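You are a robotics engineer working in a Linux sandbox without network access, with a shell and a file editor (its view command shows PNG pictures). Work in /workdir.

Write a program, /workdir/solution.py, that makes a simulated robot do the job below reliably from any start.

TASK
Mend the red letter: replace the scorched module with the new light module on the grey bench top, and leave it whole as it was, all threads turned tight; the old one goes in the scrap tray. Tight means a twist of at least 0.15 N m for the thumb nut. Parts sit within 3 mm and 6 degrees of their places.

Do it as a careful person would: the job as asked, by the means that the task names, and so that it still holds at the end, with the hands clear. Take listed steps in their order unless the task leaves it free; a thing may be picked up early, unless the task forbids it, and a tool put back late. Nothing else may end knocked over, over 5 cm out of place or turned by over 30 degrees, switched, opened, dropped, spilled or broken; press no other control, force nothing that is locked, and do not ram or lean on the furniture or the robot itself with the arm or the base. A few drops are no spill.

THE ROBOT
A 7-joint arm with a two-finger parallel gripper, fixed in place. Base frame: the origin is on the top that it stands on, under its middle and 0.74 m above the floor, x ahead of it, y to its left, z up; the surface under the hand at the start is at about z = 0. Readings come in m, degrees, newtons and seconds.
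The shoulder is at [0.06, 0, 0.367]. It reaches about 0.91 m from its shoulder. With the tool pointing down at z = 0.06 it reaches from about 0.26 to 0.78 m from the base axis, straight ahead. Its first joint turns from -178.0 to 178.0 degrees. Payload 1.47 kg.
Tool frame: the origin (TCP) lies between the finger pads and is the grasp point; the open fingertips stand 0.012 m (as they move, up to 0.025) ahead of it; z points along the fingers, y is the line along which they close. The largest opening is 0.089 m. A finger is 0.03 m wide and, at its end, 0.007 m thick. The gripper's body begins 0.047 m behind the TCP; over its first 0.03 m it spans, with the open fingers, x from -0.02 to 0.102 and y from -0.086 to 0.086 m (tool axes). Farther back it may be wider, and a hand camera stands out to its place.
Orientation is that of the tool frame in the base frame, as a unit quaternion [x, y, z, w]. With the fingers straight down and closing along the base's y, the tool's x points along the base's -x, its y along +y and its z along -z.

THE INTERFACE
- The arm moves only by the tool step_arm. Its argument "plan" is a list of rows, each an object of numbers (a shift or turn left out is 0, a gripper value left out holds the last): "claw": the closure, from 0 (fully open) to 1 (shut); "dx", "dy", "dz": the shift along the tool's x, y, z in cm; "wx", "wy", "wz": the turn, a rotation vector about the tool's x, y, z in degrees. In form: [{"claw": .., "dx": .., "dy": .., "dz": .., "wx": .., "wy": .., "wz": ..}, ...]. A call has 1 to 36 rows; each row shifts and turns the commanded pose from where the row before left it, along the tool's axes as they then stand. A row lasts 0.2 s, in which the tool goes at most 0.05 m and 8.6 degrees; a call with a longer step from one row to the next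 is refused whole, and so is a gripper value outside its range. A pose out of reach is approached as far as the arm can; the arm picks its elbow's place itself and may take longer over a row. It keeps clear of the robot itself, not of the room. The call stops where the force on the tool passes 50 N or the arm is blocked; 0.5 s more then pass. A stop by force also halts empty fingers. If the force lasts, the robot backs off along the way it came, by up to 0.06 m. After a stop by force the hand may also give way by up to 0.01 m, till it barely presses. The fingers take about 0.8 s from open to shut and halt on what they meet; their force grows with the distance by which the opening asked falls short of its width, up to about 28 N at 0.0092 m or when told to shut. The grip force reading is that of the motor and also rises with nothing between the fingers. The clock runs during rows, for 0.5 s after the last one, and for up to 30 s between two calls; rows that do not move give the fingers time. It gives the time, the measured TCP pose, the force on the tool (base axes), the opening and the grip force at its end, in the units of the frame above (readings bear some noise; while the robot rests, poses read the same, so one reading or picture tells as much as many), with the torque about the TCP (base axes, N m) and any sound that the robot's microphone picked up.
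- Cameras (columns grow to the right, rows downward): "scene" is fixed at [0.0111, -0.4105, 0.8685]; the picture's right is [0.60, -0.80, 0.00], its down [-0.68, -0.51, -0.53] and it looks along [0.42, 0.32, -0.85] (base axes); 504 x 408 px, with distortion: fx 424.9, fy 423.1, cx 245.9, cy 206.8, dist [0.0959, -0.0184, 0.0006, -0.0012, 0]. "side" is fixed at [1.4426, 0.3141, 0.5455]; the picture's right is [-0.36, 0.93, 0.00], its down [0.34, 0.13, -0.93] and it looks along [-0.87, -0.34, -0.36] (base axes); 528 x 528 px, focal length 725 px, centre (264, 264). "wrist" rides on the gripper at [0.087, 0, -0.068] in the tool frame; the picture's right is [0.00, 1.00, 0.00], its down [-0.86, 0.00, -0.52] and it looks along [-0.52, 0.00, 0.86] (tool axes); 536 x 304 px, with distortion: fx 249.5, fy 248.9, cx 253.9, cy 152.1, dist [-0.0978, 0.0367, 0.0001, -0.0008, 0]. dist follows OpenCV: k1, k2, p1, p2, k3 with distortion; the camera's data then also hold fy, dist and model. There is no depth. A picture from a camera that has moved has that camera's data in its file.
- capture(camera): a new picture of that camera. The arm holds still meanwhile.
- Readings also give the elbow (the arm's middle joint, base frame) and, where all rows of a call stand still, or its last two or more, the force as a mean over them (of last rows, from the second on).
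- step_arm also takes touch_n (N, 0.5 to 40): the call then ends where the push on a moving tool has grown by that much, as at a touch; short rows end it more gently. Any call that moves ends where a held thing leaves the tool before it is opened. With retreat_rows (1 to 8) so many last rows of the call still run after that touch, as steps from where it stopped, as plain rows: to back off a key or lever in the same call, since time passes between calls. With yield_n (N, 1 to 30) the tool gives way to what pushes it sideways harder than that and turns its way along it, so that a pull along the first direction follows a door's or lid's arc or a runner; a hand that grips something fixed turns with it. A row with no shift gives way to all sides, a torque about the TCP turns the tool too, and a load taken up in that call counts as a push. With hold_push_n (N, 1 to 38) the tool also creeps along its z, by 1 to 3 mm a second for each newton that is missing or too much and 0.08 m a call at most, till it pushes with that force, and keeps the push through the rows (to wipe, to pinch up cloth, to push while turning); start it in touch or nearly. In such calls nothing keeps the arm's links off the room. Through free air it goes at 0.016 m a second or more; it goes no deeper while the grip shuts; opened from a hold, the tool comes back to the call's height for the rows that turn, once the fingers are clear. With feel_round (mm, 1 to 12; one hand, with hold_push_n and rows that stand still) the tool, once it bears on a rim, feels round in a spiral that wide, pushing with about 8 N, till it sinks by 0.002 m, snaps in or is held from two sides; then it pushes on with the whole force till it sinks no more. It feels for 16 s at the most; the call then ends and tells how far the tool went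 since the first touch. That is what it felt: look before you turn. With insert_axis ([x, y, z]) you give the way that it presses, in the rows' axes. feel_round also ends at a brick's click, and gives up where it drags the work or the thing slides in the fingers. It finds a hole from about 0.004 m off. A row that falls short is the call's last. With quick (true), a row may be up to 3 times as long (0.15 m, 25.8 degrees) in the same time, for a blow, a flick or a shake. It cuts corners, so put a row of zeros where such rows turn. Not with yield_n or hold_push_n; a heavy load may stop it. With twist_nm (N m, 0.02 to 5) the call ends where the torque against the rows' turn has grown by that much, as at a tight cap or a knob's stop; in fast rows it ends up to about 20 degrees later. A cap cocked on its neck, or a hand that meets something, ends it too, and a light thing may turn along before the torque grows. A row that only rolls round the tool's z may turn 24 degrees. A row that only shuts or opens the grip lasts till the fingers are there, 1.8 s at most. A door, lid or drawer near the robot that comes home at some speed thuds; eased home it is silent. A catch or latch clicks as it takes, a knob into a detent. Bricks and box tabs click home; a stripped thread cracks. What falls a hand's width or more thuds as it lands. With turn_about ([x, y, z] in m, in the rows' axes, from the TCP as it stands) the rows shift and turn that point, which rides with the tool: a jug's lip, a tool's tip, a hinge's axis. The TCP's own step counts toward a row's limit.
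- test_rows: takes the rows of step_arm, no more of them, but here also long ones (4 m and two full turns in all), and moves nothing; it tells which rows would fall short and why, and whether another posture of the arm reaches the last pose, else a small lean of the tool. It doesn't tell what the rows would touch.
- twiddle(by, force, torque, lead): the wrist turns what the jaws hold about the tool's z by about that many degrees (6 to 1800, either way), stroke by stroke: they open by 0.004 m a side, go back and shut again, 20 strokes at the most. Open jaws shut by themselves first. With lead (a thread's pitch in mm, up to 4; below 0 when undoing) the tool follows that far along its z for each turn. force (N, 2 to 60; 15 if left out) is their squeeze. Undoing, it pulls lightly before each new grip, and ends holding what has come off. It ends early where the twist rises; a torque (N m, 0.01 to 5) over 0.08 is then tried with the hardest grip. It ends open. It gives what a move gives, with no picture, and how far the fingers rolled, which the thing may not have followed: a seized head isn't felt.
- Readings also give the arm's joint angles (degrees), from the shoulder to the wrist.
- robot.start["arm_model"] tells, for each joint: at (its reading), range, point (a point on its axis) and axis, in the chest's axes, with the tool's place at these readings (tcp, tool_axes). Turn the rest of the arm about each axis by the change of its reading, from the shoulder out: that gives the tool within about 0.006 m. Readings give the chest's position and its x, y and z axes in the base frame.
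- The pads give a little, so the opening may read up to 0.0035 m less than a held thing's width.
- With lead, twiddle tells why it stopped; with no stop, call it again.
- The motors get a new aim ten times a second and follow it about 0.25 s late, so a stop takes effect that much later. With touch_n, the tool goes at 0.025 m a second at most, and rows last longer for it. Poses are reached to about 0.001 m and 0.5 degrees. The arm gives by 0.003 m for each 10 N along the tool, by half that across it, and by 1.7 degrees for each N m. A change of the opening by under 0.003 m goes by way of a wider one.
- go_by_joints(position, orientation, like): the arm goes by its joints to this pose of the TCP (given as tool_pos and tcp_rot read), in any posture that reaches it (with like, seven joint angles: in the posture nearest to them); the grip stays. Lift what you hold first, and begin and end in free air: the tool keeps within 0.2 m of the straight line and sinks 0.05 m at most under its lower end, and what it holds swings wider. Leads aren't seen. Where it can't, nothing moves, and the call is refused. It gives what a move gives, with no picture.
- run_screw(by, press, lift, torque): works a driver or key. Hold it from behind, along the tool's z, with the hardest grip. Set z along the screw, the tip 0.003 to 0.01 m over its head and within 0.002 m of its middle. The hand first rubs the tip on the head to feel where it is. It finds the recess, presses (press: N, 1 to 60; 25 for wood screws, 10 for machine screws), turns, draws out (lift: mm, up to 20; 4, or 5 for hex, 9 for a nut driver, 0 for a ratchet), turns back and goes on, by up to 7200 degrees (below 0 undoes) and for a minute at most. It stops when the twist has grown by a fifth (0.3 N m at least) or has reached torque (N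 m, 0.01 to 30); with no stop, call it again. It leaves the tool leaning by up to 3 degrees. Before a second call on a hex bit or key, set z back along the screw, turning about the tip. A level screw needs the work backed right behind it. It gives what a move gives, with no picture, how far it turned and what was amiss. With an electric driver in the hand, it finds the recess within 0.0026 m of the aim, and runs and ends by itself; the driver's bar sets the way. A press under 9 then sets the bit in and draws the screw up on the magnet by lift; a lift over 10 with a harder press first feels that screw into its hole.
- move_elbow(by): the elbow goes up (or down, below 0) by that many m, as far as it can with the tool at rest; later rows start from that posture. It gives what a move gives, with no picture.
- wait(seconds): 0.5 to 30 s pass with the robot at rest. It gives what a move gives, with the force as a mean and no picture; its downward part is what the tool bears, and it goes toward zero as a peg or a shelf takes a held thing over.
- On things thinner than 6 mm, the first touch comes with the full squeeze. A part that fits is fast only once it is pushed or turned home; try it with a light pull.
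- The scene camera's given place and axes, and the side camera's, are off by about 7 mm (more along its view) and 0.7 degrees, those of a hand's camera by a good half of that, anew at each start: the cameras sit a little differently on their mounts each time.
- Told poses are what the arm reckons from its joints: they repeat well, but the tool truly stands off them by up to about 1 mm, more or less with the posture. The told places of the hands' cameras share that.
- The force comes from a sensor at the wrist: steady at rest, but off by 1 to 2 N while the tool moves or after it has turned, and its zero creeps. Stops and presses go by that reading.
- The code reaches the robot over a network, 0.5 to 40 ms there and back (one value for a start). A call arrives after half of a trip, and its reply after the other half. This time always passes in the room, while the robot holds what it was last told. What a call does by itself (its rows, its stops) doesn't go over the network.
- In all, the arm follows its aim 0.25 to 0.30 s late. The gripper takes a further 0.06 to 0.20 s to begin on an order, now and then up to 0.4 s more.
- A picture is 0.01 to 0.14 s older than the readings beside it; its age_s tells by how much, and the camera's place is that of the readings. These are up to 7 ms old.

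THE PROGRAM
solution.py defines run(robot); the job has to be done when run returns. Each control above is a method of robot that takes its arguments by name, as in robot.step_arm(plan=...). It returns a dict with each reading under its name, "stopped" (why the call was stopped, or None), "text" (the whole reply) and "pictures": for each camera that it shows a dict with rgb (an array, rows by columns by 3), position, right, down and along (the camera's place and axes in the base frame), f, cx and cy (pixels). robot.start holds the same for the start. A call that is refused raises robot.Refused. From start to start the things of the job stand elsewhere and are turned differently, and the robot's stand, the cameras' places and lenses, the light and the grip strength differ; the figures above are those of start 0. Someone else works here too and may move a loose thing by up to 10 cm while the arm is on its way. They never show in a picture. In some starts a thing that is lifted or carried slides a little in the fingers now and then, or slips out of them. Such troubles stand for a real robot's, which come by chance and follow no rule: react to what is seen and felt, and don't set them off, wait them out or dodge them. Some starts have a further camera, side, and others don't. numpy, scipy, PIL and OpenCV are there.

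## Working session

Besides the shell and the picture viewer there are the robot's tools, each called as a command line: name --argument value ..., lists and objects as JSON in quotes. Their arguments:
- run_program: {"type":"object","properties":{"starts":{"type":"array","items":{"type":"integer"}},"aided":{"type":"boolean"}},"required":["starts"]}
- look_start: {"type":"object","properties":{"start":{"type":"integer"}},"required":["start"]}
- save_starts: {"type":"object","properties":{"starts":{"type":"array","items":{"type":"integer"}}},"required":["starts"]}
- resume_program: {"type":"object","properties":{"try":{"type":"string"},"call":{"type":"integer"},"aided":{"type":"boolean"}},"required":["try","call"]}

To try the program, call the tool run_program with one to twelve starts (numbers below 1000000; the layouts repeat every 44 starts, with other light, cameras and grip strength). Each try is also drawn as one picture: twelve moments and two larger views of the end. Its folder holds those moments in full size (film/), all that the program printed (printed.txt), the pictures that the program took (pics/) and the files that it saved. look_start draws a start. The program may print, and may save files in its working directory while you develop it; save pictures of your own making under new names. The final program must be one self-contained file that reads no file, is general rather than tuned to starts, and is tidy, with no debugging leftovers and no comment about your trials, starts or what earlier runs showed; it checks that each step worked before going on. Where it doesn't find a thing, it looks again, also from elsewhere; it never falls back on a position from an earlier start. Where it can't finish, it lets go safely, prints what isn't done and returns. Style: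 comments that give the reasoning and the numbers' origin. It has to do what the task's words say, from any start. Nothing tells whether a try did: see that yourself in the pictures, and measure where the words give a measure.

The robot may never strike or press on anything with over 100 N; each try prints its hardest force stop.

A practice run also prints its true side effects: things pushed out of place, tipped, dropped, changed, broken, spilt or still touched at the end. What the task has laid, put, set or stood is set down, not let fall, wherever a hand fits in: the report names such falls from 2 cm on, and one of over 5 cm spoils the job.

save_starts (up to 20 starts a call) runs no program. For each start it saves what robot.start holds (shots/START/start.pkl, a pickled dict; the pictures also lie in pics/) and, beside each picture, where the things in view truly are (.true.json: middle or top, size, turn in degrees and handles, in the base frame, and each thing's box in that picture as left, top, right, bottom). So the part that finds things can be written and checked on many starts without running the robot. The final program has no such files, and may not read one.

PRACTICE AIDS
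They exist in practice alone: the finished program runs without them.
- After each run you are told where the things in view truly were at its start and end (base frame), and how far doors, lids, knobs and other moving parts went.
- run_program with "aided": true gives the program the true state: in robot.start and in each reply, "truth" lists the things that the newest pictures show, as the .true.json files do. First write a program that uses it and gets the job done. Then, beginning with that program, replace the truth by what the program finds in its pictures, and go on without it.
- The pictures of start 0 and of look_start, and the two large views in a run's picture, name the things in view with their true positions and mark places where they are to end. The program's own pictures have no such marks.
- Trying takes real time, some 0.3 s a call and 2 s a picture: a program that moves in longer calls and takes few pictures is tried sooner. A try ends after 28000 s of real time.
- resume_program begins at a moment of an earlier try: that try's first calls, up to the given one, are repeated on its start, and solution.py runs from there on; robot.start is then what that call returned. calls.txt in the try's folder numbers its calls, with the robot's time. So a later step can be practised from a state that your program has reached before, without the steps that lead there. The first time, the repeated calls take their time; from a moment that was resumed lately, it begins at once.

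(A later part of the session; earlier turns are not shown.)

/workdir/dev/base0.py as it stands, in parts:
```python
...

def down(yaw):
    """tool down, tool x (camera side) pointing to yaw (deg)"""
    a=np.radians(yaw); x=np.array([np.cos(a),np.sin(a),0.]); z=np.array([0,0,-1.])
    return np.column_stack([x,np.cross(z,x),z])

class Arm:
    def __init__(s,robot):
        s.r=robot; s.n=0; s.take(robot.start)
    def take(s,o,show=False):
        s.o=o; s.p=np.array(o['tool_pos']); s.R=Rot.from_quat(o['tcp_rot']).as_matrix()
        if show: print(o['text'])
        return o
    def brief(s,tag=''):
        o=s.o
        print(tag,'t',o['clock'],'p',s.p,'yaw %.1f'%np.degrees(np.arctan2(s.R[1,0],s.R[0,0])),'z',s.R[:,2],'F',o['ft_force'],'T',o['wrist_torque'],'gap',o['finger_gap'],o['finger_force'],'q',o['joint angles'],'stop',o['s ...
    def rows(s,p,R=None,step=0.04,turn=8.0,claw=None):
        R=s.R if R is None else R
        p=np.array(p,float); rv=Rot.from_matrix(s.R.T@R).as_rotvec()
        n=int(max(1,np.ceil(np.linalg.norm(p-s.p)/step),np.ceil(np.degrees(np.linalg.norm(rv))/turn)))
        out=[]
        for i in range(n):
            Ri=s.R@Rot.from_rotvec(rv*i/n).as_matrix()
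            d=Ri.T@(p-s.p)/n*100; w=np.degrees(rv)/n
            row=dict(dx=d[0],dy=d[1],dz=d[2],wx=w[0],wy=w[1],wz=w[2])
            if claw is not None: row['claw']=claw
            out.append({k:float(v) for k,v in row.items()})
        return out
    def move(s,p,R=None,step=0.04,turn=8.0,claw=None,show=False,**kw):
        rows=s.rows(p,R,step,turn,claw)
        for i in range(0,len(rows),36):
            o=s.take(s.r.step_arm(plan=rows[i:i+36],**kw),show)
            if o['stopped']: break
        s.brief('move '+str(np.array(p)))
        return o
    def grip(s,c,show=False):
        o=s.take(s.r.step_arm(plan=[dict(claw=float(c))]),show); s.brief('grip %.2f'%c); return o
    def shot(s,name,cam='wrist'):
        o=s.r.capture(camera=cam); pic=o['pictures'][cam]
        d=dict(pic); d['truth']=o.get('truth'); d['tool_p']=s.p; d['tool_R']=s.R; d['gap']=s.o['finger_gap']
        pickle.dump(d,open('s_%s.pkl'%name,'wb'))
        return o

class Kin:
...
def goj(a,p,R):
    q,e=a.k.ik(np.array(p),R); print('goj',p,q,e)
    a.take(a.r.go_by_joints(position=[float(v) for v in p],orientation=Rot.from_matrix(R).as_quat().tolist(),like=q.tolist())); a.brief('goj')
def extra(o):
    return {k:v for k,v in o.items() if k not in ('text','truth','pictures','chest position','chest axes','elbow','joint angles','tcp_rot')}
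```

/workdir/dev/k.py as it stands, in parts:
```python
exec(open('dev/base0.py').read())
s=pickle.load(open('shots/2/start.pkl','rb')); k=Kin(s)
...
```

```bash
cd /workdir; cat runs/006_start18/printed.txt | tr -s ' ' | sed 's/None//; s/, /,/g'
```

```text
move [ 0.3526 -0.3896 0.36 ] t 1.3 p [ 0.3524 -0.3896 0.3603] yaw -180.0 z [ 0.002 -0.002 -1. ] F [-0.4,0.4,0.4] T [-0.06,-0.05,0.01] gap 0.0888 0.0 q [-47.8,2.1,-5.4,109.1,0.2,68.7,126.8] stop 
goj [ 0.4 -0.15 0.12] [-23.8308 7.3318 0. 149.4684 0.0121 23.1902 -23.8365] 4.028346368554661e-07
goj t 5.0 p [ 0.4003 -0.1498 0.1194] yaw 0.0 z [ 0. 0.002 -1. ] F [-0.2,-1.2,-0.6] T [0.14,0.13,0.01] gap 0.0888 0.0 q [-27.3,7.5,3.3,149.4,-1.0,23.2,-23.1] stop 
{'dx': 0.0} 1 cmd [0. 0. 0.] err [ 0.2 0. -0.5] [ 0.11 0. -0.11] [-27.4,7.4,3.3,149.4,-0.9,23.2,-23.1] [0.0,-0.5,-0.5] [0.1,-0.86,-0.34]
{'dx': 0.0} 1 cmd [0. 0. 0.] err [ 0.3 0. -0.5] [ 0.11 0. -0.11] [-27.4,7.4,3.3,149.4,-0.9,23.2,-23.1] [0.1,-1.0,-0.3] [0.02,-0.77,-0.36]
{'dx': 0.0} 1 cmd [0. 0. 0.] err [ 0.2 0. -0.5] [ 0.11 0. -0.11] [-27.4,7.4,3.3,149.4,-0.9,23.2,-23.1] [0.1,-0.6,-0.2] [-0.02,-0.79,-0.35]
{'dx': 0.0} 10 cmd [0. 0. 0.] err [ 0.2 0. -0.5] [ 0.11 0. -0.11] [-27.4,7.4,3.3,149.4,-0.9,23.2,-23.1] [0.1,-1.0,-0.5] [0.07,-0.82,-0.44]
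{'dx': 0.03} 1 cmd [0.3 0. 0. ] err [-0. 0. -0.5] [ 0.11 0. -0.11] [-27.4,7.4,3.3,149.4,-0.9,23.2,-23.1] [-0.1,-0.9,-0.5] 
{'dx': 0.03} 1 cmd [0.6 0. 0. ] err [-0.4 0. -0.5] [ 0.11 0. -0.11] [-27.4,7.4,3.3,149.4,-0.9,23.2,-23.1] [0.3,-1.2,-0.5] 
{'dx': 0.03} 1 cmd [0.9 0. 0. ] err [ 0.2 0.2 -0.6] [ 0.11 0. -0.11] [-27.3,7.5,3.4,149.3,-1.0,23.3,-22.9] [0.2,-1.0,-0.8] 
{'dx': 0.03} 1 cmd [1.2 0. 0. ] err [-0.2 0.1 -0.6] [ 0.11 0. -0.11] [-27.3,7.5,3.4,149.3,-1.0,23.3,-23.0] [0.3,-0.8,-0.4] 
{'dx': 0.03} 1 cmd [1.5 0. 0. ] err [-0.5 0.1 -0.6] [ 0.11 0. -0.11] [-27.3,7.5,3.4,149.3,-1.0,23.3,-23.0] [0.3,-0.8,-0.8] 
{'dx': 0.03} 1 cmd [1.8 0. 0. ] err [0.4 0.1 0.5] [ 0.11 0. -0.11] [-27.2,7.5,3.4,149.0,-0.9,23.6,-22.9] [-0.1,-0.7,-0.8] 
{'dx': 0.03} 1 cmd [2.1 0. 0. ] err [0.2 0. 0.4] [ 0.11 0. -0.11] [-27.3,7.5,3.4,149.0,-0.9,23.5,-22.9] [0.0,-0.9,-0.9] 
{'dx': 0.03} 1 cmd [2.4 0. 0. ] err [-0.1 0. 0.4] [ 0.11 0. -0.11] [-27.3,7.5,3.4,149.0,-0.9,23.5,-22.9] [0.0,-0.9,-1.0] 
{'dx': -0.03} 1 cmd [2.1 0. 0. ] err [0.2 0. 0.4] [ 0.11 0. -0.11] [-27.3,7.5,3.4,149.0,-0.9,23.5,-22.9] [0.1,-0.9,-0.9] 
{'dx': -0.03} 1 cmd [1.8 0. 0. ] err [0.5 0. 0.4] [ 0.11 0. -0.11] [-27.3,7.5,3.4,149.0,-0.9,23.5,-22.9] [0.1,-0.9,-1.2] 
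{'dx': -0.03} 1 cmd [1.5 0. 0. ] err [ 0.4 -0.2 0.4] [ 0.11 0. -0.11] [-27.3,7.5,3.4,149.0,-0.9,23.5,-23.0] [-0.2,-0.9,-0.7] 
{'dx': -0.03} 1 cmd [1.2 0. 0. ] err [ 0.2 -0.6 0.5] [ 0.11 0. -0.11] [-27.3,7.5,3.3,149.1,-0.9,23.5,-23.1] [0.2,-0.9,-1.2] 
{'dx': -0.03} 1 cmd [0.9 0. 0. ] err [0.3 0.4 0.4] [ 0.11 0. -0.11] [-27.3,7.4,3.4,149.3,-0.9,23.4,-23.0] [-0.1,-0.7,-0.8] 
{'dx': -0.03} 1 cmd [0.6 0. 0. ] err [0.5 0.3 0.4] [ 0.11 0. -0.11] [-27.3,7.4,3.4,149.3,-0.9,23.4,-23.0] [0.0,-0.8,-0.9] 
{'dx': -0.03} 1 cmd [0.3 0. 0. ] err [-0.4 -0.4 0.3] [ 0.11 0. -0.11] [-27.4,7.3,3.3,149.4,-0.9,23.4,-23.1] [0.3,-0.7,-1.1] 
{'dx': -0.03} 1 cmd [0. 0. 0.] err [ 0. -0.3 0.4] [ 0.11 0. -0.11] [-27.3,7.3,3.3,149.4,-0.9,23.4,-23.1] [0.3,-0.9,-1.0] 
{'dy': 0.05} 1 cmd [ 0. -0.5 0. ] err [-0.1 0.2 0.3] [ 0.11 0. -0.11] [-27.3,7.3,3.3,149.4,-0.9,23.4,-23.1] [0.2,-0.8,-0.8] 
{'dy': 0.05} 1 cmd [ 0. -1. 0.] err [0.6 0. 0.3] [ 0.11 0. -0.11] [-27.4,7.4,3.3,149.2,-0.9,23.5,-23.2] [-0.1,-0.5,-1.3] 
{'dy': 0.05} 1 cmd [ 0. -1.5 0. ] err [-0.4 -0.2 0.1] [ 0.11 0. -0.11] [-27.5,7.3,3.2,149.3,-0.9,23.4,-23.4] [-0.1,-0.6,-0.9] 
{'dy': 0.05} 1 cmd [ 0. -2. 0.] err [-0.3 0.4 0.2] [ 0.11 0. -0.11] [-27.5,7.3,3.2,149.3,-0.9,23.4,-23.4] [0.1,-0.6,-0.8] 
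{'dy': 0.05} 1 cmd [ 0. -2.5 0. ] err [-0.1 0. 0.2] [ 0.11 0. -0.11] [-27.5,7.5,3.2,149.2,-0.9,23.4,-23.5] [0.1,-0.7,-0.7] 
{'dy': 0.05} 1 cmd [ 0. -3. 0.] err [-0.1 0.6 0.2] [ 0.11 0. -0.11] [-27.5,7.5,3.2,149.2,-0.9,23.4,-23.4] [0.2,-0.8,-0.5] 
{'dy': -0.05} 1 cmd [ 0. -2.5 0. ] err [0. 0.1 0.2] [ 0.11 0. -0.11] [-27.5,7.5,3.2,149.2,-0.9,23.4,-23.4] [0.1,-0.6,-0.8] 
{'dy': -0.05} 1 cmd [ 0. -2. 0.] err [-0.1 -0.4 0.2] [ 0.11 0. -0.11] [-27.5,7.5,3.2,149.2,-0.9,23.4,-23.4] [0.1,-0.9,-0.5] 
{'dy': -0.05} 1 cmd [ 0. -1.5 0. ] err [-0.3 0.2 0. ] [ 0.11 0. -0.11] [-27.5,7.3,3.2,149.3,-0.9,23.4,-23.3] [0.1,-0.7,-0.9] 
{'dy': -0.05} 1 cmd [ 0. -1. 0.] err [-0.3 -0.4 0. ] [ 0.11 0. -0.11] [-27.5,7.3,3.2,149.3,-0.9,23.4,-23.4] [-0.1,-0.9,-0.5] 
{'dy': -0.05} 1 cmd [ 0. -0.5 0. ] err [0.1 0.4 0.1] [ 0.11 0. -0.11] [-27.3,7.3,3.3,149.4,-0.9,23.4,-23.1] [0.2,-0.8,-1.1] 
{'dy': -0.05} 1 cmd [0. 0. 0.] err [ 0.1 -0.3 0.2] [ 0.11 0. -0.11] [-27.3,7.3,3.3,149.4,-0.9,23.4,-23.1] [0.2,-0.5,-0.9] 
{'dz': 1.0} 1 cmd [ 0. 0. -10.] err [-0.1 0.5 0.1] [ 0.11 0. -0.11] [-27.1,9.3,3.2,149.4,-1.2,21.4,-22.8] [0.1,-0.9,-0.5] 
{'dz': 1.0} 1 cmd [ 0. 0. -20.] err [-0.2 -0.2 0.3] [ 0.11 0. -0.11] [-27.1,11.2,2.9,149.3,-1.5,19.6,-22.7] [-0.2,-1.0,-0.5] 
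{'dz': 1.0} 1 cmd [ 0. 0. -30.] err [-0.1 -0.4 0.2] [ 0.11 0. -0.11] [-27.0,13.3,2.7,149.1,-1.9,17.7,-22.5] [-0.1,-0.9,-0.8] 
{'dz': 1.0} 1 cmd [ 0. 0. -40.] err [ 0.1 -0.1 -0.5] [ 0.11 0. -0.11] [-26.7,15.5,2.4,148.8,-2.2,15.8,-22.1] [0.1,-1.2,-0.6] 
{'dz': 1.0} 1 cmd [ 0. 0. -50.] err [ 0.4 -0.2 -0.1] [ 0.11 0. -0.11] [-26.5,17.6,2.2,148.5,-2.4,14.0,-21.9] [-0.1,-1.2,-0.5] 
{'dz': 1.0} 1 cmd [ 0. 0. -60.] err [ 0.7 -0.3 -0. ] [ 0.11 0. -0.11] [-26.3,19.7,1.9,148.0,-2.7,12.3,-21.7] [0.1,-0.7,-0.6] 
{'dz': -1.0} 2 cmd [ 0. 0. -40.] err [ 0.1 -0.2 0.3] [ 0.11 0. -0.11] [-26.7,15.4,2.4,148.9,-2.1,15.7,-22.2] [0.4,-0.9,-0.8] 
{'dz': -1.0} 2 cmd [ 0. 0. -20.] err [-0.3 -0.1 -0.1] [ 0.11 0. -0.11] [-27.0,11.3,2.9,149.3,-1.5,19.4,-22.7] [0.0,-0.9,-0.7] 
{'dz': -1.0} 2 cmd [0. 0. 0.] err [-0.4 0.1 -0.3] [ 0.11 0. -0.11] [-27.1,7.3,3.1,149.6,-0.8,23.2,-23.2] [0.0,-0.7,-0.5] 
{'dz': 0.3} 10 {'touch_n': 3} cmd [ 0. 0. -30.] err [-0.3 -0.1 -0.3] [ 0.11 0. -0.11] [-26.7,13.4,2.5,149.1,-1.7,17.6,-22.5] [0.2,-0.4,0.4] 
{'dz': -0.3} 10 cmd [0. 0. 0.] err [ 0.1 -0.1 -0.2] [ 0.11 0. -0.11] [-26.9,7.3,2.9,149.4,-0.8,23.3,-23.2] [0.3,-0.5,-0.3] 
{'wz': 24.0} 2 cmd [0. 0. 0.] err [ 0.2 -0.5 -0.3] [ 0.16 -0.2 -0.41] [-21.2,7.4,-2.6,149.4,1.3,23.2,23.5] [0.4,-0.4,0.2] 
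{'wz': 24.0} 2 cmd [0. 0. 0.] err [-0.7 -0.1 -0.6] [ 0.01 0.16 -0.16] [-15.3,7.5,-8.1,149.5,2.7,23.3,70.3] [-0.1,0.3,0.4] 
{'wz': 24.0} 2 cmd [0. 0. 0.] err [-0.4 -0.3 -0.3] [ 0.18 -0.18 -0.36] [-9.5,7.5,-13.7,149.5,4.9,23.1,116.8] [0.0,0.7,0.3] 
{'wz': -24.0} 2 cmd [0. 0. 0.] err [ 0. -0.3 0. ] [0.09 0.08 0.09] [-14.6,7.5,-8.8,149.3,3.0,23.4,69.8] [0.1,0.2,0.6] 
{'wz': -24.0} 2 cmd [0. 0. 0.] err [0. 0. 0.1] [-0.1 0.05 0.2 ] [-19.4,7.4,-4.2,149.4,1.0,23.3,23.4] [-0.1,-0.4,-0.1] 
{'wz': -24.0} 2 cmd [0. 0. 0.] err [-0.1 0.1 0. ] [-0.23 0. 0.11] [-24.2,7.3,0.4,149.6,-0.8,23.0,-23.2] [0.1,0.1,-0.1] 
{'dx': 3.0,'dy': 3.0} 3 cmd [ 90. -90. 0.] err [-0.5 -0.2 -0.3] [-0.11 0.11 -0.11] [-28.1,23.9,-1.1,123.5,0.5,32.7,-29.3] [0.5,-0.6,0.0] 
{'dx': 0.0} 3 cmd [ 90. -90. 0.] err [ 0.2 0.4 -0.1] [-0.23 0. -0.11] [-28.0,23.9,-1.1,123.6,0.4,32.4,-29.1] [-0.1,0.1,0.0] [0.04,-0.21,-0.06]
{'dx': -3.0,'dy': -3.0} 3 cmd [0. 0. 0.] err [0. 0.3 0.1] [-0.34 -0.23 -0.11] [-23.5,7.1,-0.2,149.8,-0.7,22.8,-22.9] [0.6,-0.2,0.1] 
{'dx': 0.0} 3 cmd [0. 0. 0.] err [ 0.1 0.1 -0.1] [-0.34 0. -0.11] [-23.6,7.3,-0.1,149.6,-0.6,23.1,-23.1] [0.6,-0.3,0.4] [0.41,-0.35,0.19]
{'dx': 3.0,'dy': 3.0} 3 cmd [ 90. -90. 0.] err [ 0.2 -0.1 -0.2] [-0.23 0.11 -0.23] [-27.6,23.9,-1.5,123.6,0.8,32.5,-29.4] [0.3,0.2,-0.5] 
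{'dx': 0.0} 3 cmd [ 90. -90. 0.] err [-0. 0. -0.3] [-0.34 0. -0.11] [-27.6,23.9,-1.5,123.7,0.7,32.3,-29.4] [0.0,-0.1,0.0] [0.15,-0.15,-0.04]
{'dx': -3.0,'dy': -3.0} 3 cmd [0. 0. 0.] err [-0.6 0.6 0.4] [-0.23 -0.11 -0.11] [-23.1,7.1,-0.6,149.8,-0.1,23.0,-23.5] [0.2,-0.4,0.1] 
{'dx': 0.0} 3 cmd [0. 0. 0.] err [-0.2 -0.3 0. ] [-0. 0.11 -0.11] [-23.3,7.3,-0.5,149.4,0.1,23.4,-23.8] [0.3,-0.1,0.1] [0.45,-0.06,0.15]
{'dx': 3.0,'dy': 3.0} 3 cmd [ 90. -90. 0.] err [-0.4 -0.3 -0.5] [ 0.23 0.23 -0.23] [-27.3,24.1,-1.9,123.3,1.4,33.0,-30.1] [0.3,-0.5,0.2] 
{'dx': 0.0} 3 cmd [ 90. -90. 0.] err [-0.3 0. 0.1] [-0. 0.11 -0.11] [-27.2,23.9,-1.9,123.4,1.4,32.7,-30.0] [0.2,-0.2,-0.2] [0.2,-0.17,-0.12]
{'dx': -3.0,'dy': -3.0} 3 cmd [0. 0. 0.] err [-0.8 0. 0. ] [-0.11 -0.11 -0.11] [-22.7,7.2,-1.1,149.7,0.1,23.1,-23.7] [0.0,0.1,-0.3] 
{'dx': 0.0} 3 cmd [0. 0. 0.] err [-0.5 0. 0. ] [-0. 0.11 -0.11] [-22.8,7.3,-1.0,149.4,0.3,23.4,-23.9] [0.2,-0.2,-0.2] [0.15,-0.14,0.08]
```

```bash
cd /workdir; python3 - <<'E'
s=open('dev/base0.py').read()
s=s.replace("""        s.r=robot; s.n=0; s.take(robot.start)
""","""        s.r=robot; s.n=0
        s.take(robot.start if 'tool_pos' in robot.start else robot.wait(seconds=0.5)); s.sync()
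    def sync(s):
        s.cp=s.p.copy(); s.cR=s.R.copy()
""")
s=s.replace("""        R=s.R if R is None else R
        p=np.array(p,float); rv=Rot.from_matrix(s.R.T@R).as_rotvec()
        n=int(max(1,np.ceil(np.linalg.norm(p-s.p)/step)""","""        R=s.cR if R is None else R
        p=np.array(p,float); rv=Rot.from_matrix(s.cR.T@R).as_rotvec()
        n=int(max(1,np.ceil(np.linalg.norm(p-s.cp)/step)""")
s=s.replace("Ri=s.R@Rot","Ri=s.cR@Rot").replace("d=Ri.T@(p-s.p)/n","d=Ri.T@(p-s.cp)/n")
s=s.replace("""            if o['stopped']: break
""","""            if o['stopped']: break
        if o['stopped'] or 'out of reach' in o['text']: s.sync(); print(extra(o))
        else:
            s.cp=np.array(p,float); s.cR=s.cR if R is None else R
""")
s=s.replace("a.brief('goj')","a.brief('goj'); a.cp=np.array(p,float); a.cR=R")
s=s.replace("def down(yaw)","""import builtins
LOG=open('log.txt','w')
def print(*a): builtins.print(*a,file=LOG,flush=True)
def tr(o,*names):
    for t in o['truth']:
        if 'centre' in t and (not names or any(n in t['name'] for n in names)): print('   T',t['name'],t['centre'],t['size'],t['yaw'],t['tilt'],t['foot_top_z'])
def down(yaw)""")
s=s.replace("""        print(tag,'t',o['clock'],'p',s.p,'yaw %.1f'%np.degrees(np.arctan2(s.R[1,0],s.R[0,0])),'z',s.R[:,2],'F',o['ft_force'],'T',o['wrist_torque'],'gap',o['finger_gap'],o['finger_force'],'q',o['joint angles'],'stop',o['stopped'])""",
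"""        print(tag,'t',o['clock'],'p',s.p,'F',o.get('mean force',o['ft_force']),'T',o['wrist_torque'],'gap',o['finger_gap'],o['finger_force'],{k:v for k,v in extra(o).items() if k not in ('clock','tool_pos','ft_force','mean force','wrist_torque','finger_gap','finger_force') and v} or '')""")
s=s.replace("s.sync(); print(extra(o))","s.sync()")
open('dev/base0.py','w').write(s)
E
cat > dev/t4.py <<'E'
def run(robot):
    a=Arm(robot)
    a.move(a.p,down(90)); a.move(a.p,down(0))
    for i in range(5):
        o=a.take(robot.twiddle(by=-720,force=15,lead=-1.0)); a.sync(); a.brief('tw'); tr(a.shot('tw%d'%i),'nut')
        if o['finger_gap']<0.025: break
    a.move(a.p+[0,0,0.03]); tr(a.shot('up'),'nut')
    a.move([0.246,-0.39,0.11],down(0))
    a.move([0.246,-0.39,0.045])
    a.move([0.246,-0.39,0.033],step=0.001,touch_n=2); tr(a.shot('dn'),'nut')
    a.grip(0.55); a.move([0.246,-0.39,0.12]); o=a.shot('left'); tr(o,'nut')
    n=[t for t in o['truth'] if t['name']=='thumb nut' and t['centre'][2]>0.05][0]['centre']
    a.move([n[0],n[1],0.12],down(-90)); a.move([n[0],n[1],0.078]); a.shot('nutB')
    z=0.078
    for i in range(30):
        a.grip(1.0)
        for k in ([1,2,3,4,5,6,7,8,20] if i==0 else [20]):
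            a.move([n[0],n[1],z+0.00033*k/20],down(-90+6*k),turn=23.9)
        z+=0.00033
        a.take(robot.wait(seconds=0.5)); f0=a.o['mean force'][2]
        a.move([n[0],n[1],z+0.0015]); a.take(robot.wait(seconds=0.5)); f1=a.o['mean force'][2]
        print('PULL',i,f0,f1)
        if i>8 and abs(f1-f0)<1: break
        a.move([n[0],n[1],z]); a.grip(0.62); a.move([n[0],n[1],z],down(-90),turn=23.9)
    tr(a.shot('B'))
E
cat dev/base0.py dev/t4.py > solution.py
```

```text
(no output)
```

resume_program --try "005_start18" --call 24 --aided true

```text
start 18: the program ran to its end; ended at 403 s after 168 calls; force stops 0; side effects: letter nut is still touched; picture: runs/007_start18/film.png
truly, at the start (base frame, m): light module middle [0.425, -0.049, 0.008], turned 5.0 degrees; letter shell middle [0.306, -0.315, 0.03], turned -180.0 degrees; thumb nut middle [0.354, -0.397, 0.057], turned 180.0 degrees; thumb nut middle [0.252, -0.241, 0.057], turned 180.0 degrees; scrap tray top [0.589, -0.162, 0.004], turned 146.0 degrees; letter plaque middle [0.308, -0.315, 0.03], turned -180.0 degrees; leaflet middle [0.253, -0.567, 0.133], turned -177.0 degrees; scrap tray middle [0.589, -0.162, 0.013], turned 146.0 degrees
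truly, at the end (base frame, m): light module middle [0.425, -0.049, 0.008], turned 5.0 degrees; letter shell middle [0.306, -0.311, 0.03], turned 180.0 degrees; thumb nut middle [0.245, -0.389, 0.017], turned 136.0 degrees; thumb nut middle [0.252, -0.237, 0.065], turned -180.0 degrees; scrap tray top [0.589, -0.162, 0.004], turned 146.0 degrees; letter plaque middle [0.308, -0.311, 0.03], turned -180.0 degrees; leaflet middle [0.253, -0.567, 0.133], turned -177.0 degrees; scrap tray middle [0.589, -0.162, 0.013], turned 146.0 degrees
```

```bash
cd /workdir; D=$(ls -d runs/* | tail -1); echo $D; cat $D/log.txt | tr -s ' ' | sed 's/, /,/g' | head -48; grep PULL $D/log.txt; tail -9 $D/log.txt
```

```text
runs/007_start18
move [ 0.3536 -0.3944 0.0813] t 123.8 p [ 0.3531 -0.3947 0.0813] F [0.1,-0.1,-1.2] T [-0.01,0.14,0.02] gap 0.0353 0.0 {"joints allow a turn about the tool's z of": [360.0,-70.0]}
move [ 0.3531 -0.3947 0.0813] t 126.7 p [ 0.354 -0.3946 0.0812] F [0.0,-0.5,-0.6] T [0.06,0.16,0.02] gap 0.0353 0.0 {"joints allow a turn about the tool's z of": [270.0,-160.0]}
tw t 187.6 p [ 0.3548 -0.3941 0.083 ] F [0.5,-0.34,-0.75] T [0.0,0.25,0.03] gap 0.0343 0.0 {'fingers rolled': -720.0,'strokes': 6}
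 T thumb nut [0.354,-0.394,0.062] [0.023,0.023,0.014] -43.0 0 [0.055,0.069]
 T thumb nut [0.251,-0.238,0.057] [0.023,0.023,0.014] -180.0 0 [0.05,0.064]
tw t 208.9 p [ 0.3535 -0.3931 0.0891] F [0.3,0.2,-0.8] T [-0.04,0.1,0.01] gap 0.0223 27.6 {'stopped': 'it has come off its thread and is still held','fingers rolled': -320.0,'strokes': 3}
 T thumb nut [0.354,-0.393,0.068] [0.023,0.023,0.014] -84.0 1 [0.061,0.076]
 T thumb nut [0.251,-0.238,0.057] [0.023,0.023,0.014] -180.0 0 [0.05,0.064]
move [ 0.3535 -0.3931 0.1191] t 209.7 p [ 0.3535 -0.3921 0.1184] F [0.4,0.2,-1.0] T [-0.04,0.13,0.01] gap 0.0223 27.8 {"joints allow a turn about the tool's z of": [360.0,-20.0]}
 T thumb nut [0.354,-0.392,0.098] [0.023,0.023,0.014] -84.0 1 [0.091,0.105]
 T thumb nut [0.251,-0.238,0.057] [0.023,0.023,0.014] -180.0 0 [0.05,0.064]
move [ 0.246 -0.39 0.11 ] t 213.8 p [ 0.2467 -0.3896 0.11 ] F [0.3,0.0,-1.1] T [-0.04,0.2,0.02] gap 0.0223 27.4 {"joints allow a turn about the tool's z of": [280.0,-150.0]}
move [ 0.246 -0.39 0.045] t 214.8 p [ 0.247 -0.3914 0.0458] F [0.8,-0.4,-0.8] T [-0.01,0.26,0.02] gap 0.0223 27.3 {"joints allow a turn about the tool's z of": [290.0,-160.0]}
move [ 0.246 -0.39 0.033] t 217.3 p [ 0.2462 -0.3907 0.038 ] F [0.3,-0.4,0.8] T [0.08,0.05,0.0] gap 0.0223 27.7 {'stopped': "stopped in row 10: the force on the tool changed by as much as was asked; the commanded pose now lies on the row's line,as far along as the tool got","joints allow a turn about the tool's z of": [290.0,-160.0],'stopped in row 10': "the force on the tool changed by as much as was asked; the commanded pose now lies on the row's line,as far along as the tool got"}
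 T thumb nut [0.245,-0.39,0.017] [0.023,0.023,0.014] 136.0 0 [0.01,0.024]
 T thumb nut [0.251,-0.238,0.057] [0.023,0.023,0.014] -180.0 0 [0.05,0.064]
grip 0.55 t 218.4 p [ 0.2461 -0.3907 0.0379] F [0.25,-0.2,0.37] T [0.03,0.03,0.01] gap 0.0396 0.1 {"joints allow a turn about the tool's z of": [290.0,-160.0]}
move [ 0.246 -0.39 0.12 ] t 219.6 p [ 0.2457 -0.3893 0.1197] F [-0.1,0.0,-0.1] T [0.01,-0.01,0.01] gap 0.0396 0.0 {"joints allow a turn about the tool's z of": [280.0,-150.0]}
 T thumb nut [0.245,-0.39,0.017] [0.023,0.023,0.014] 136.0 0 [0.01,0.024]
 T thumb nut [0.251,-0.238,0.057] [0.023,0.023,0.014] -180.0 0 [0.05,0.064]
move [ 0.251 -0.238 0.12 ] t 222.5 p [ 0.2513 -0.2374 0.1194] F [0.0,0.2,0.5] T [-0.01,-0.05,0.0] gap 0.0396 0.0 {"joints allow a turn about the tool's z of": [140.0,-210.0]}
move [ 0.251 -0.238 0.078] t 223.4 p [ 0.2512 -0.2374 0.0777] F [-0.1,0.3,0.4] T [-0.02,-0.04,-0.01] gap 0.0396 0.0 {"joints allow a turn about the tool's z of": [190.0,-260.0]}
grip 1.00 t 224.6 p [ 0.2512 -0.2378 0.0776] F [-0.23,0.42,0.53] T [0.03,-0.03,-0.04] gap 0.0228 27.8 {"joints allow a turn about the tool's z of": [190.0,-260.0]}
move [ 0.251 -0.238 0.078] t 225.3 p [ 0.2512 -0.2378 0.0776] F [0.5,0.3,0.6] T [-0.07,-0.04,-0.04] gap 0.0228 27.9 {"joints allow a turn about the tool's z of": [190.0,-260.0]}
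move [ 0.251 -0.238 0.078] t 226.1 p [ 0.2511 -0.2378 0.0777] F [-0.4,0.8,1.1] T [0.0,-0.07,-0.03] gap 0.0228 27.9 {"joints allow a turn about the tool's z of": [200.0,-250.0]}
move [ 0.251 -0.238 0.078] t 226.8 p [ 0.2511 -0.2378 0.0777] F [-0.5,0.5,0.3] T [0.02,-0.11,-0.02] gap 0.0228 27.6 {"joints allow a turn about the tool's z of": [200.0,-250.0]}
move [ 0.251 -0.238 0.0781] t 227.5 p [ 0.2511 -0.2378 0.0777] F [-0.4,-0.6,-0.4] T [-0.04,-0.02,0.0] gap 0.0228 28.2 {"joints allow a turn about the tool's z of": [210.0,-240.0]}
move [ 0.251 -0.238 0.0781] t 228.2 p [ 0.2511 -0.2379 0.0777] F [0.2,-0.8,0.3] T [0.02,-0.01,-0.02] gap 0.0228 28.4 {"joints allow a turn about the tool's z of": [220.0,-230.0]}
move [ 0.251 -0.238 0.0781] t 229.0 p [ 0.251 -0.2379 0.0777] F [-0.6,0.5,1.0] T [0.02,0.0,-0.02] gap 0.0228 28.0 {"joints allow a turn about the tool's z of": [220.0,-230.0]}
move [ 0.251 -0.238 0.0781] t 229.7 p [ 0.251 -0.2379 0.0777] F [-0.1,0.3,1.5] T [-0.05,0.03,0.03] gap 0.0228 27.8 {"joints allow a turn about the tool's z of": [230.0,-220.0]}
move [ 0.251 -0.238 0.0781] t 230.4 p [ 0.2509 -0.2379 0.0777] F [-0.1,-0.3,0.3] T [0.01,0.04,-0.01] gap 0.0228 27.9 {"joints allow a turn about the tool's z of": [230.0,-220.0]}
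move [ 0.251 -0.238 0.0783] t 231.8 p [ 0.2511 -0.2378 0.0779] F [0.1,-0.8,-0.3] T [0.05,0.0,0.03] gap 0.0228 28.3 {"joints allow a turn about the tool's z of": [310.0,-140.0]}
move [ 0.251 -0.238 0.0798] t 233.5 p [ 0.2509 -0.2374 0.0779] F [0.4,0.1,-3.8] T [-0.07,-0.05,0.0] gap 0.0228 27.2 {"joints allow a turn about the tool's z of": [310.0,-140.0]}
PULL 0 1.09 -4.74
move [ 0.251 -0.238 0.0783] t 235.3 p [ 0.2507 -0.2375 0.0779] F [0.0,1.5,-0.2] T [0.15,-0.01,-0.02] gap 0.0228 27.4 {"joints allow a turn about the tool's z of": [310.0,-140.0]}
grip 0.62 t 236.7 p [ 0.2507 -0.2374 0.0778] F [-0.06,0.49,0.03] T [-0.05,0.02,0.01] gap 0.0341 0.0 {"joints allow a turn about the tool's z of": [310.0,-140.0]}
move [ 0.251 -0.238 0.0783] t 238.4 p [ 0.2509 -0.2376 0.0778] F [0.0,0.4,-0.2] T [-0.03,-0.05,0.0] gap 0.0341 0.0 {"joints allow a turn about the tool's z of": [190.0,-260.0]}
grip 1.00 t 239.6 p [ 0.2509 -0.2375 0.0778] F [-0.24,0.32,0.21] T [-0.01,-0.1,-0.03] gap 0.0228 28.1 {"joints allow a turn about the tool's z of": [190.0,-260.0]}
move [ 0.251 -0.238 0.0787] t 241.3 p [ 0.2504 -0.2374 0.078 ] F [-1.8,1.9,1.5] T [-0.09,0.03,0.02] gap 0.0228 27.9 {"joints allow a turn about the tool's z of": [310.0,-140.0]}
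move [ 0.251 -0.238 0.0802] t 243.1 p [ 0.2505 -0.2375 0.078 ] F [-0.5,1.2,-5.0] T [-0.08,0.03,0.02] gap 0.0228 27.8 {"joints allow a turn about the tool's z of": [310.0,-140.0]}
PULL 1 1.53 -4.93
move [ 0.251 -0.238 0.0787] t 244.8 p [ 0.2508 -0.2379 0.0782] F [-1.3,2.8,1.4] T [-0.07,0.05,0.02] gap 0.0228 28.1 {"joints allow a turn about the tool's z of": [310.0,-140.0]}
grip 0.62 t 246.3 p [ 0.2508 -0.2378 0.0781] F [-0.12,0.23,-0.18] T [0.02,0.04,-0.01] gap 0.0341 0.1 {"joints allow a turn about the tool's z of": [310.0,-140.0]}
move [ 0.251 -0.238 0.0787] t 248.0 p [ 0.2509 -0.2382 0.078 ] F [0.0,0.3,0.5] T [-0.04,-0.04,-0.01] gap 0.0341 0.0 {"joints allow a turn about the tool's z of": [190.0,-260.0]}
grip 1.00 t 249.1 p [ 0.251 -0.2378 0.078 ] F [-0.03,0.24,0.49] T [0.01,-0.04,0.0] gap 0.0228 27.8 {"joints allow a turn about the tool's z of": [190.0,-260.0]}
move [ 0.251 -0.238 0.079] t 251.6 p [ 0.2504 -0.2374 0.0783] F [-0.9,0.9,-0.3] T [0.02,-0.01,0.02] gap 0.0228 28.5 {"joints allow a turn about the tool's z of": [310.0,-140.0]}
move [ 0.251 -0.238 0.0805] t 253.4 p [ 0.2509 -0.2382 0.0801] F [0.6,-0.7,-6.6] T [0.09,0.1,0.0] gap 0.0228 27.4 {"joints allow a turn about the tool's z of": [310.0,-140.0]}
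PULL 2 -0.23 -6.56
PULL 0 1.09 -4.74
PULL 1 1.53 -4.93
PULL 2 -0.23 -6.56
PULL 3 0.07 -1.45
PULL 4 1.26 -5.01
PULL 5 0.35 -4.75
PULL 6 1.18 -5.52
PULL 7 0.19 -1.78
PULL 8 0.15 -5.12
PULL 9 0.4 -4.85
PULL 10 2.41 -4.51
PULL 11 1.85 -6.08
PULL 12 0.29 -5.92
PULL 13 0.71 -5.83
PULL 14 -0.68 -6.62
PULL 15 1.69 -6.14
PULL 16 -0.23 -1.32
PULL 17 0.06 -0.57
move [ 0.251  -0.238   0.0854] t 401.9 p [ 0.2515 -0.2375  0.0891] F [-0.5, 0.4, -0.8] T [-0.05, -0.11, -0.01] gap 0.0228 27.6 {"joints allow a turn about the tool's z of": [260.0, -140.0]}
PULL 17 0.06 -0.57
   T light module [0.425, -0.049, 0.008] [0.036, 0.018, 0.016] 5.0 0 [0.0, 0.017]
   T letter shell [0.306, -0.311, 0.03] [0.152, 0.204, 0.04] 180.0 0 [0.01, 0.05]
   T thumb nut [0.245, -0.389, 0.017] [0.023, 0.023, 0.014] 136.0 0 [0.01, 0.024]
   T thumb nut [0.252, -0.237, 0.065] [0.023, 0.023, 0.014] -180.0 0 [0.058, 0.072]
   T letter plaque [0.308, -0.311, 0.03] [0.205, 0.25, 0.059] -180.0 0 [0.0, 0.059]
   T leaflet [0.253, -0.567, 0.133] [0.42, 0.193, 0.265] -177.0 0 [0.0, 0.265]
   T scrap tray [0.589, -0.162, 0.013] [0.12, 0.09, 0.025] 146.0 0 [0.0, 0.025]
```

```bash
cd /workdir; D=runs/007_start18; cat $D/log.txt | tr -s ' ' | sed 's/, /,/g; s/{"joints allow[^}]*]}//; s/move \[ 0.251 -0.238/m/; s/ T \[[^]]*\]//' > /tmp/l; sed -n '48,58p;73,82p' /tmp/l; tail -28 /tmp/l | head -21
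```

```text
PULL 2 -0.23 -6.56
m 0.079] t 255.1 p [ 0.251 -0.2378 0.0786] F [-0.8,1.0,-5.1] gap 0.0228 28.0 
grip 0.62 t 257.2 p [ 0.2505 -0.2366 0.0775] F [-0.23,0.11,-0.16] gap 0.0341 0.1 
m 0.079] t 259.1 p [ 0.2509 -0.2378 0.0783] F [0.1,0.1,0.0] gap 0.0341 0.0 
grip 1.00 t 260.2 p [ 0.251 -0.2378 0.0783] F [0.02,0.31,0.26] gap 0.0228 27.7 
m 0.0793] t 262.1 p [ 0.2505 -0.237 0.0787] F [-1.0,1.4,0.1] gap 0.0228 27.8 
m 0.0808] t 263.8 p [ 0.2504 -0.2383 0.0797] F [0.2,-0.7,-1.6] gap 0.0228 28.1 
PULL 3 0.07 -1.45
m 0.0793] t 266.3 p [ 0.2514 -0.2372 0.0787] F [-0.9,1.1,-0.3] gap 0.0228 27.4 
grip 0.62 t 268.5 p [ 0.2518 -0.2377 0.0789] F [-0.03,0.18,-0.55] gap 0.0341 0.0 
m 0.0793] t 270.3 p [ 0.2512 -0.2381 0.0791] F [0.0,0.1,0.4] gap 0.0341 0.1 
grip 1.00 t 289.4 p [ 0.2516 -0.2377 0.0805] F [-0.15,0.4,0.3] gap 0.0228 28.3 
m 0.0803] t 291.1 p [ 0.2514 -0.2374 0.0808] F [1.5,-1.2,-0.1] gap 0.0228 28.3 
m 0.0818] t 292.9 p [ 0.2506 -0.2366 0.0813] F [-0.3,-0.1,-5.8] gap 0.0228 27.6 
PULL 6 1.18 -5.52
m 0.0803] t 294.6 p [ 0.2507 -0.2373 0.0807] F [-1.6,1.5,0.0] gap 0.0228 27.5 
grip 0.62 t 296.1 p [ 0.2512 -0.2374 0.0812] F [-0.42,0.29,-0.34] gap 0.0341 0.0 
m 0.0803] t 297.8 p [ 0.2512 -0.2378 0.0806] F [-0.1,0.1,0.2] gap 0.0341 0.0 
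grip 1.00 t 298.9 p [ 0.251 -0.2378 0.0807] F [-0.67,0.0,0.34] gap 0.0228 28.0 
m 0.0806] t 300.8 p [ 0.2507 -0.2371 0.081 ] F [-1.3,0.8,0.2] gap 0.0228 28.2 
m 0.0821] t 302.5 p [ 0.2512 -0.2377 0.0819] F [0.2,-0.5,-1.3] gap 0.0228 27.9 
m 0.0829] t 372.3 p [ 0.2505 -0.2375 0.086 ] F [-0.4,0.2,-5.3] gap 0.0228 28.0 
grip 0.62 t 375.0 p [ 0.2502 -0.237 0.0843] F [-0.34,0.22,-0.06] gap 0.0341 0.0 
m 0.0829] t 376.8 p [ 0.2509 -0.2376 0.0861] F [-0.2,0.4,0.1] gap 0.0341 0.0 
grip 1.00 t 377.9 p [ 0.2508 -0.2376 0.0861] F [-0.59,0.3,0.35] gap 0.0228 27.5 
m 0.0833] t 379.8 p [ 0.251 -0.2371 0.0864] F [-0.9,2.5,1.6] gap 0.0228 28.0 
m 0.0848] t 381.6 p [ 0.2509 -0.2374 0.0869] F [-0.1,0.7,-5.7] gap 0.0228 27.9 
PULL 15 1.69 -6.14
m 0.0833] t 383.3 p [ 0.2506 -0.2373 0.0863] F [-0.4,0.7,0.3] gap 0.0228 28.2 
grip 0.62 t 384.5 p [ 0.2511 -0.2376 0.0863] F [-0.21,0.69,-0.13] gap 0.0341 0.1 
m 0.0833] t 386.2 p [ 0.2509 -0.2377 0.0861] F [-0.2,0.4,0.1] gap 0.0341 0.1 
grip 1.00 t 387.5 p [ 0.2509 -0.2375 0.0863] F [-0.58,0.23,0.31] gap 0.0228 27.7 
m 0.0836] t 390.0 p [ 0.251 -0.2372 0.0866] F [0.8,-1.0,-0.2] gap 0.0228 28.0 
m 0.0851] t 391.9 p [ 0.2502 -0.237 0.0877] F [-0.6,1.0,-1.6] gap 0.0228 27.8 
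PULL 16 -0.23 -1.32
m 0.0836] t 393.6 p [ 0.2509 -0.238 0.0868] F [-0.3,0.9,-0.6] gap 0.0228 28.1 
grip 0.62 t 395.3 p [ 0.2507 -0.2378 0.0865] F [-0.14,0.26,-0.74] gap 0.0341 0.2 
m 0.0836] t 397.2 p [ 0.2513 -0.2374 0.087 ] F [-0.2,0.2,-0.1] gap 0.0341 0.0 
grip 1.00 t 398.4 p [ 0.2512 -0.2373 0.0869] F [-0.49,0.5,0.14] gap 0.0228 27.9 
m 0.0839] t 400.2 p [ 0.2517 -0.2374 0.0872] F [-0.3,0.1,0.0] gap 0.0228 28.0 
m 0.0854] t 401.9 p [ 0.2515 -0.2375 0.0891] F [-0.5,0.4,-0.8] gap 0.0228 27.6 
PULL 17 0.06 -0.57
```

```bash
cd /workdir; python3 - <<'E'
s=open('dev/base0.py').read()
s=s.replace("import builtins\n","import builtins,time\nT0=time.time()\n").replace("builtins.print(*a,file=LOG","builtins.print('%.0f'%(time.time()-T0),*a,file=LOG")
s=s.replace("'joint angles','tcp_rot')}","'joint angles','tcp_rot',\"joints allow a turn about the tool's z of\") and not k.startswith('stopped in')}")
open('dev/base0.py','w').write(s)
E
cat > dev/t5.py <<'E'
def get(o,name): return [t for t in o['truth'] if t['name']==name and 'centre' in t]
def run(robot):
    print('T0',T0)
    a=Arm(robot); a.k=Kin(robot.start)
    def frame(o,name='letter shell'):
        sh=get(o,name)[0]
        c=np.array(sh['centre'])*[1,1,0]; RL=Rot.from_euler('z',sh['yaw'],degrees=True).as_matrix()
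        return lambda *v: c+RL@np.array(v)
    L=frame(robot.start); Y=180
    tray=get(robot.start,'scrap tray')[0]['centre']
    park=np.array([0.55,-0.36,0]) if tray[1]>-0.25 else np.array([0.42,-0.05,0])
    a.move(a.p*[1,1,0]+[0,0,0.36])
    goj(a,L(-0.048,0,0.3),down(Y+180)); a.shot('ov0')
    for k,(nx,ny,y0,py) in enumerate(((-0.048,0.082,180,0.08),(0.054,-0.074,60,0.02))):
        a.move(L(nx,ny,0.12),down(Y+y0),claw=0.62); L=frame(a.shot('pre%d'%k))
        a.move(L(nx,ny,0.078)); a.shot('at%d'%k)
        for i in range(5):
            st=[dict(claw=1.)]+[dict(wz=-24.,dz=-0.1*24/360)]*8+[dict(claw=0.66)]+[dict(wz=24.)]*8
            a.take(robot.step_arm(plan=st*2)); a.brief('strokes')
        a.shot('loose%d'%k)
        a.take(robot.step_arm(plan=st+st[:9])); a.brief('strokes'); a.sync(); tr(a.shot('off%d'%k),'nut')
        a.move(a.p+[0,0,0.006],step=0.002,touch_n=4)
        if a.o['stopped']: return
        a.move(a.p+[0,0,0.03]); tr(a.shot('up%d'%k),'nut')
        a.move(L(0.065,py,0.115),down(Y+250),turn=8)
        a.move(L(0.065,py,0.045))
        a.move(L(0.065,py,0.033),step=0.002,touch_n=2); a.shot('dn%d'%k)
        a.grip(0.55); a.move(L(0.065,py,0.12)); tr(a.shot('left%d'%k),'nut')
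        a.move(a.cp,down(Y+170))
    def views(tag,L):
        for k,(yaw,p) in enumerate(((110,(0,0,0.18)),(180,(0,0,0.18)),(180,(-0.048,0.04,0.11)),(225,(0,-0.06,0.11)),(270,(-0.02,-0.02,0.18)))):
            a.move(L(*p),down(Y+yaw),claw=0.); o=a.shot('%s%d'%(tag,k))
        tr(o); return o
    L=frame(views('nonut',L))
    a.move(L(-0.048,-0.023,0.1),claw=0.15); a.move(L(-0.048,-0.023,0.042),step=0.02); a.shot('shell_open')
    a.grip(1); a.shot('shell_grip')
    a.move(L(-0.048,-0.023,0.105),step=0.005,touch_n=12); a.take(robot.wait(seconds=0.5)); a.brief('hang'); tr(a.shot('shell_up'))
    g=park+L(-0.048,-0.023,0)-L(0,0,0)
    a.move(g+[0,0,0.105]); a.shot('shell_carried'); a.move(g+[0,0,0.05]); a.move(g+[0,0,0.025],step=0.003,touch_n=4); tr(a.shot('shell_dn'),'shell')
    a.grip(0.1); a.move(g+[0,0,0.18]); a.shot('shell_left'); a.move(L(0,0,0.18),down(Y+190))
    o=views('plate',L); a.shot('plate_scene','scene'); a.shot('plate_side','side')
    pl=[t for t in o['truth'] if 'centre' in t and t['size'][0]>0.1 and t['name'] not in ('letter shell','letter plaque','leaflet','scrap tray')][0]
    z=pl['foot_top_z'][0]+0.023-0.002
    a.move(L(-0.048,-0.023,0.1),claw=0.25); a.move(L(-0.048,-0.023,z+0.01),step=0.02); a.move(L(-0.048,-0.023,z),step=0.005,touch_n=4); a.shot('plate_open')
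    a.grip(1); a.shot('plate_grip')
    a.move(L(-0.048,-0.023,0.105),step=0.005,touch_n=12); a.take(robot.wait(seconds=0.5)); a.brief('hang'); tr(a.shot('plate_up'))
    a.move(g+[0,0,0.105]); a.shot('plate_carried'); a.move(g+[0,0,0.075]); a.move(g+[0,0,0.05],step=0.003,touch_n=3); a.shot('plate_dn')
    a.grip(0.2); a.move(g+[0,0,0.18]); tr(a.shot('plate_left')); a.move(L(0,0,0.18),down(Y+190))
    o=views('mods',L); a.shot('mods_scene','scene'); a.shot('mods_side','side')
    a.move(L(-0.048,0.0,0.09)); a.shot('mods_close0')
    a.move(L(-0.02,-0.074,0.09),down(Y+180)); a.shot('mods_close1')
    a.move(L(0,0,0.18))
E
cat dev/base0.py dev/t5.py > solution.py
```

```text
(no output)
```

run_program --starts '[18,14]' --aided true

```text
start 18: the program ran to its end; ended at 18 s after 16 calls; force stops 0; side effects: letter nut is still touched; picture: runs/008_start18/film.png
truly, at the start (base frame, m): light module middle [0.425, -0.049, 0.008], turned 5.0 degrees; letter shell middle [0.306, -0.315, 0.03], turned -180.0 degrees; thumb nut middle [0.354, -0.397, 0.057], turned 180.0 degrees; thumb nut middle [0.252, -0.241, 0.057], turned 180.0 degrees; scrap tray top [0.589, -0.162, 0.004], turned 146.0 degrees; letter plaque middle [0.308, -0.315, 0.03], turned -180.0 degrees; leaflet middle [0.253, -0.567, 0.133], turned -177.0 degrees; scrap tray middle [0.589, -0.162, 0.013], turned 146.0 degrees
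truly, at the end (base frame, m): light module middle [0.425, -0.049, 0.008], turned 5.0 degrees; letter shell middle [0.305, -0.315, 0.031], turned 180.0 degrees; thumb nut middle [0.352, -0.397, 0.06], turned -12.0 degrees; thumb nut middle [0.252, -0.241, 0.057], turned 180.0 degrees; scrap tray top [0.589, -0.162, 0.004], turned 146.0 degrees; letter plaque middle [0.306, -0.315, 0.031], turned 180.0 degrees; leaflet middle [0.253, -0.567, 0.133], turned -177.0 degrees; scrap tray middle [0.589, -0.162, 0.013], turned 146.0 degrees

start 14: the program ran to its end; ended at 17 s after 16 calls; force stops 0; side effects: letter nut is still touched; picture: runs/008_start14/film.png
truly, at the start (base frame, m): light module middle [0.055, -0.315, 0.008], turned -174.0 degrees; letter shell middle [0.306, -0.315, 0.03], turned 180.0 degrees; thumb nut middle [0.354, -0.397, 0.057], turned 180.0 degrees; thumb nut middle [0.252, -0.241, 0.057], turned 180.0 degrees; scrap tray top [0.578, -0.348, 0.004], turned 152.0 degrees; leaflet middle [0.405, -0.558, 0.133], turned 179.0 degrees; letter plaque middle [0.307, -0.315, 0.03], turned 180.0 degrees; scrap tray middle [0.578, -0.348, 0.013], turned 152.0 degrees
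truly, at the end (base frame, m): light module middle [0.055, -0.315, 0.008], turned -174.0 degrees; letter shell middle [0.305, -0.315, 0.03], turned 180.0 degrees; thumb nut middle [0.353, -0.397, 0.057], turned -11.0 degrees; thumb nut middle [0.251, -0.241, 0.057], turned 180.0 degrees; scrap tray top [0.578, -0.348, 0.004], turned 152.0 degrees; letter plaque middle [0.307, -0.315, 0.03], turned 180.0 degrees; leaflet middle [0.405, -0.558, 0.133], turned 179.0 degrees; scrap tray middle [0.578, -0.348, 0.013], turned 152.0 degrees
```

```bash
cd /workdir; ls runs; for D in $(ls -d runs/* | tail -2); do head -1 $D/log.txt; tail -1 $D/log.txt; done; D=$(ls -d runs/*start18 | tail -1);  cat $D/log.txt | tr -s ' ' | sed 's/, /,/g; s/the force on the tool changed.*//' | grep -v 'leaflet\|scrap' | cut -c1-170
```

```text
004_start0
005_start18
006_start18
007_start18
008_start14
008_start18
0 T0 1797986986.7848146
47 move [ 0.354  -0.3981  0.084 ] t 17.2 p [ 0.3535 -0.3973  0.078 ] F [0.2, -0.4, 0.1] T [0.01, -0.01, -0.01] gap 0.0229 28.2 {'stopped': "stopped in row 4: the force on the tool changed by as much as was asked; the commanded pose now lies on the row's line, as far along as the tool got"}
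0 T0 1797986986.7847753
51 move [ 0.3531 -0.3983  0.0837] t 17.7 p [ 0.3531 -0.3978  0.0802] F [0.6, -1.6, -3.8] T [0.09, -0.03, -0.02] gap 0.0228 27.3 {'stopped': "stopped in row 4: the force on the tool changed by as much as was asked; the commanded pose now lies on the row's line, as far along as the tool got"}
0 T0 1797986986.7847753
1 move [ 0.3526 -0.3896 0.36 ] t 1.3 p [ 0.3521 -0.3895 0.3605] F [-0.6,0.1,0.1] T [-0.01,-0.07,0.01] gap 0.0888 0.0 
1 goj [ 0.354 -0.315 0.3 ] [-46.9995 -5.5636 0. 127.7863 0.0034 57.7672 -46.9972] 4.942223456445133e-06
4 goj t 5.4 p [ 0.3545 -0.315 0.3001] F [0.0,-0.7,-0.4] T [0.06,0.14,0.01] gap 0.0888 0.0 
6 move [ 0.354 -0.397 0.12 ] t 7.0 p [ 0.3546 -0.397 0.1211] F [0.3,-0.4,-0.7] T [0.03,0.2,0.02] gap 0.0341 0.1 
8 move [ 0.354 -0.397 0.078] t 7.9 p [ 0.3537 -0.3974 0.0783] F [0.5,-0.5,-0.7] T [0.05,0.22,0.03] gap 0.0341 0.1 
25 strokes t 11.4 p [ 0.3529 -0.3988 0.0777] F [0.3,-1.5,-3.7] T [0.04,-0.06,0.0] gap 0.0228 27.8 {'out of reach,approached as far as the arm can': 'row 9 (row 9: joint 7
29 strokes t 12.4 p [ 0.3531 -0.3983 0.0777] F [0.4,-1.9,-3.9] T [0.03,0.01,0.02] gap 0.0228 27.9 {'out of reach,approached as far as the arm can': 'row 2 (row 2: joint 7
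33 strokes t 13.3 p [ 0.3531 -0.3983 0.0777] F [0.4,-1.6,-3.4] T [-0.02,0.02,0.02] gap 0.0228 28.4 {'out of reach,approached as far as the arm can': 'row 2 (row 2: joint 
37 strokes t 14.2 p [ 0.3531 -0.3983 0.0777] F [0.4,-1.9,-3.6] T [0.02,0.01,0.01] gap 0.0228 27.9 {'out of reach,approached as far as the arm can': 'row 2 (row 2: joint 7
41 strokes t 15.2 p [ 0.3531 -0.3983 0.0777] F [0.2,-1.7,-3.7] T [-0.01,-0.02,0.02] gap 0.0228 28.0 {'out of reach,approached as far as the arm can': 'row 2 (row 2: joint
46 strokes t 16.1 p [ 0.3531 -0.3983 0.0777] F [0.4,-1.6,-3.6] T [-0.03,0.01,0.01] gap 0.0228 27.8 {'out of reach,approached as far as the arm can': 'row 2 (row 2: joint 
46 T thumb nut [0.353,-0.398,0.057] [0.023,0.023,0.014] -11.0 0 [0.05,0.064]
46 T thumb nut [0.252,-0.241,0.057] [0.023,0.023,0.014] 180.0 0 [0.05,0.064]
51 move [ 0.3531 -0.3983 0.0837] t 17.7 p [ 0.3531 -0.3978 0.0802] F [0.6,-1.6,-3.8] T [0.09,-0.03,-0.02] gap 0.0228 27.3 {'stopped': "stopped in row 4: 
```

```bash
cd /workdir; sed -i 's/(-0.048,0.082,180,0.08),(0.054,-0.074,60,0.02)/(-0.048,0.082,30,0.08),(0.054,-0.074,30,0.02)/' dev/t5.py; cat dev/base0.py dev/t5.py > solution.py
```

```text
(no output)
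```

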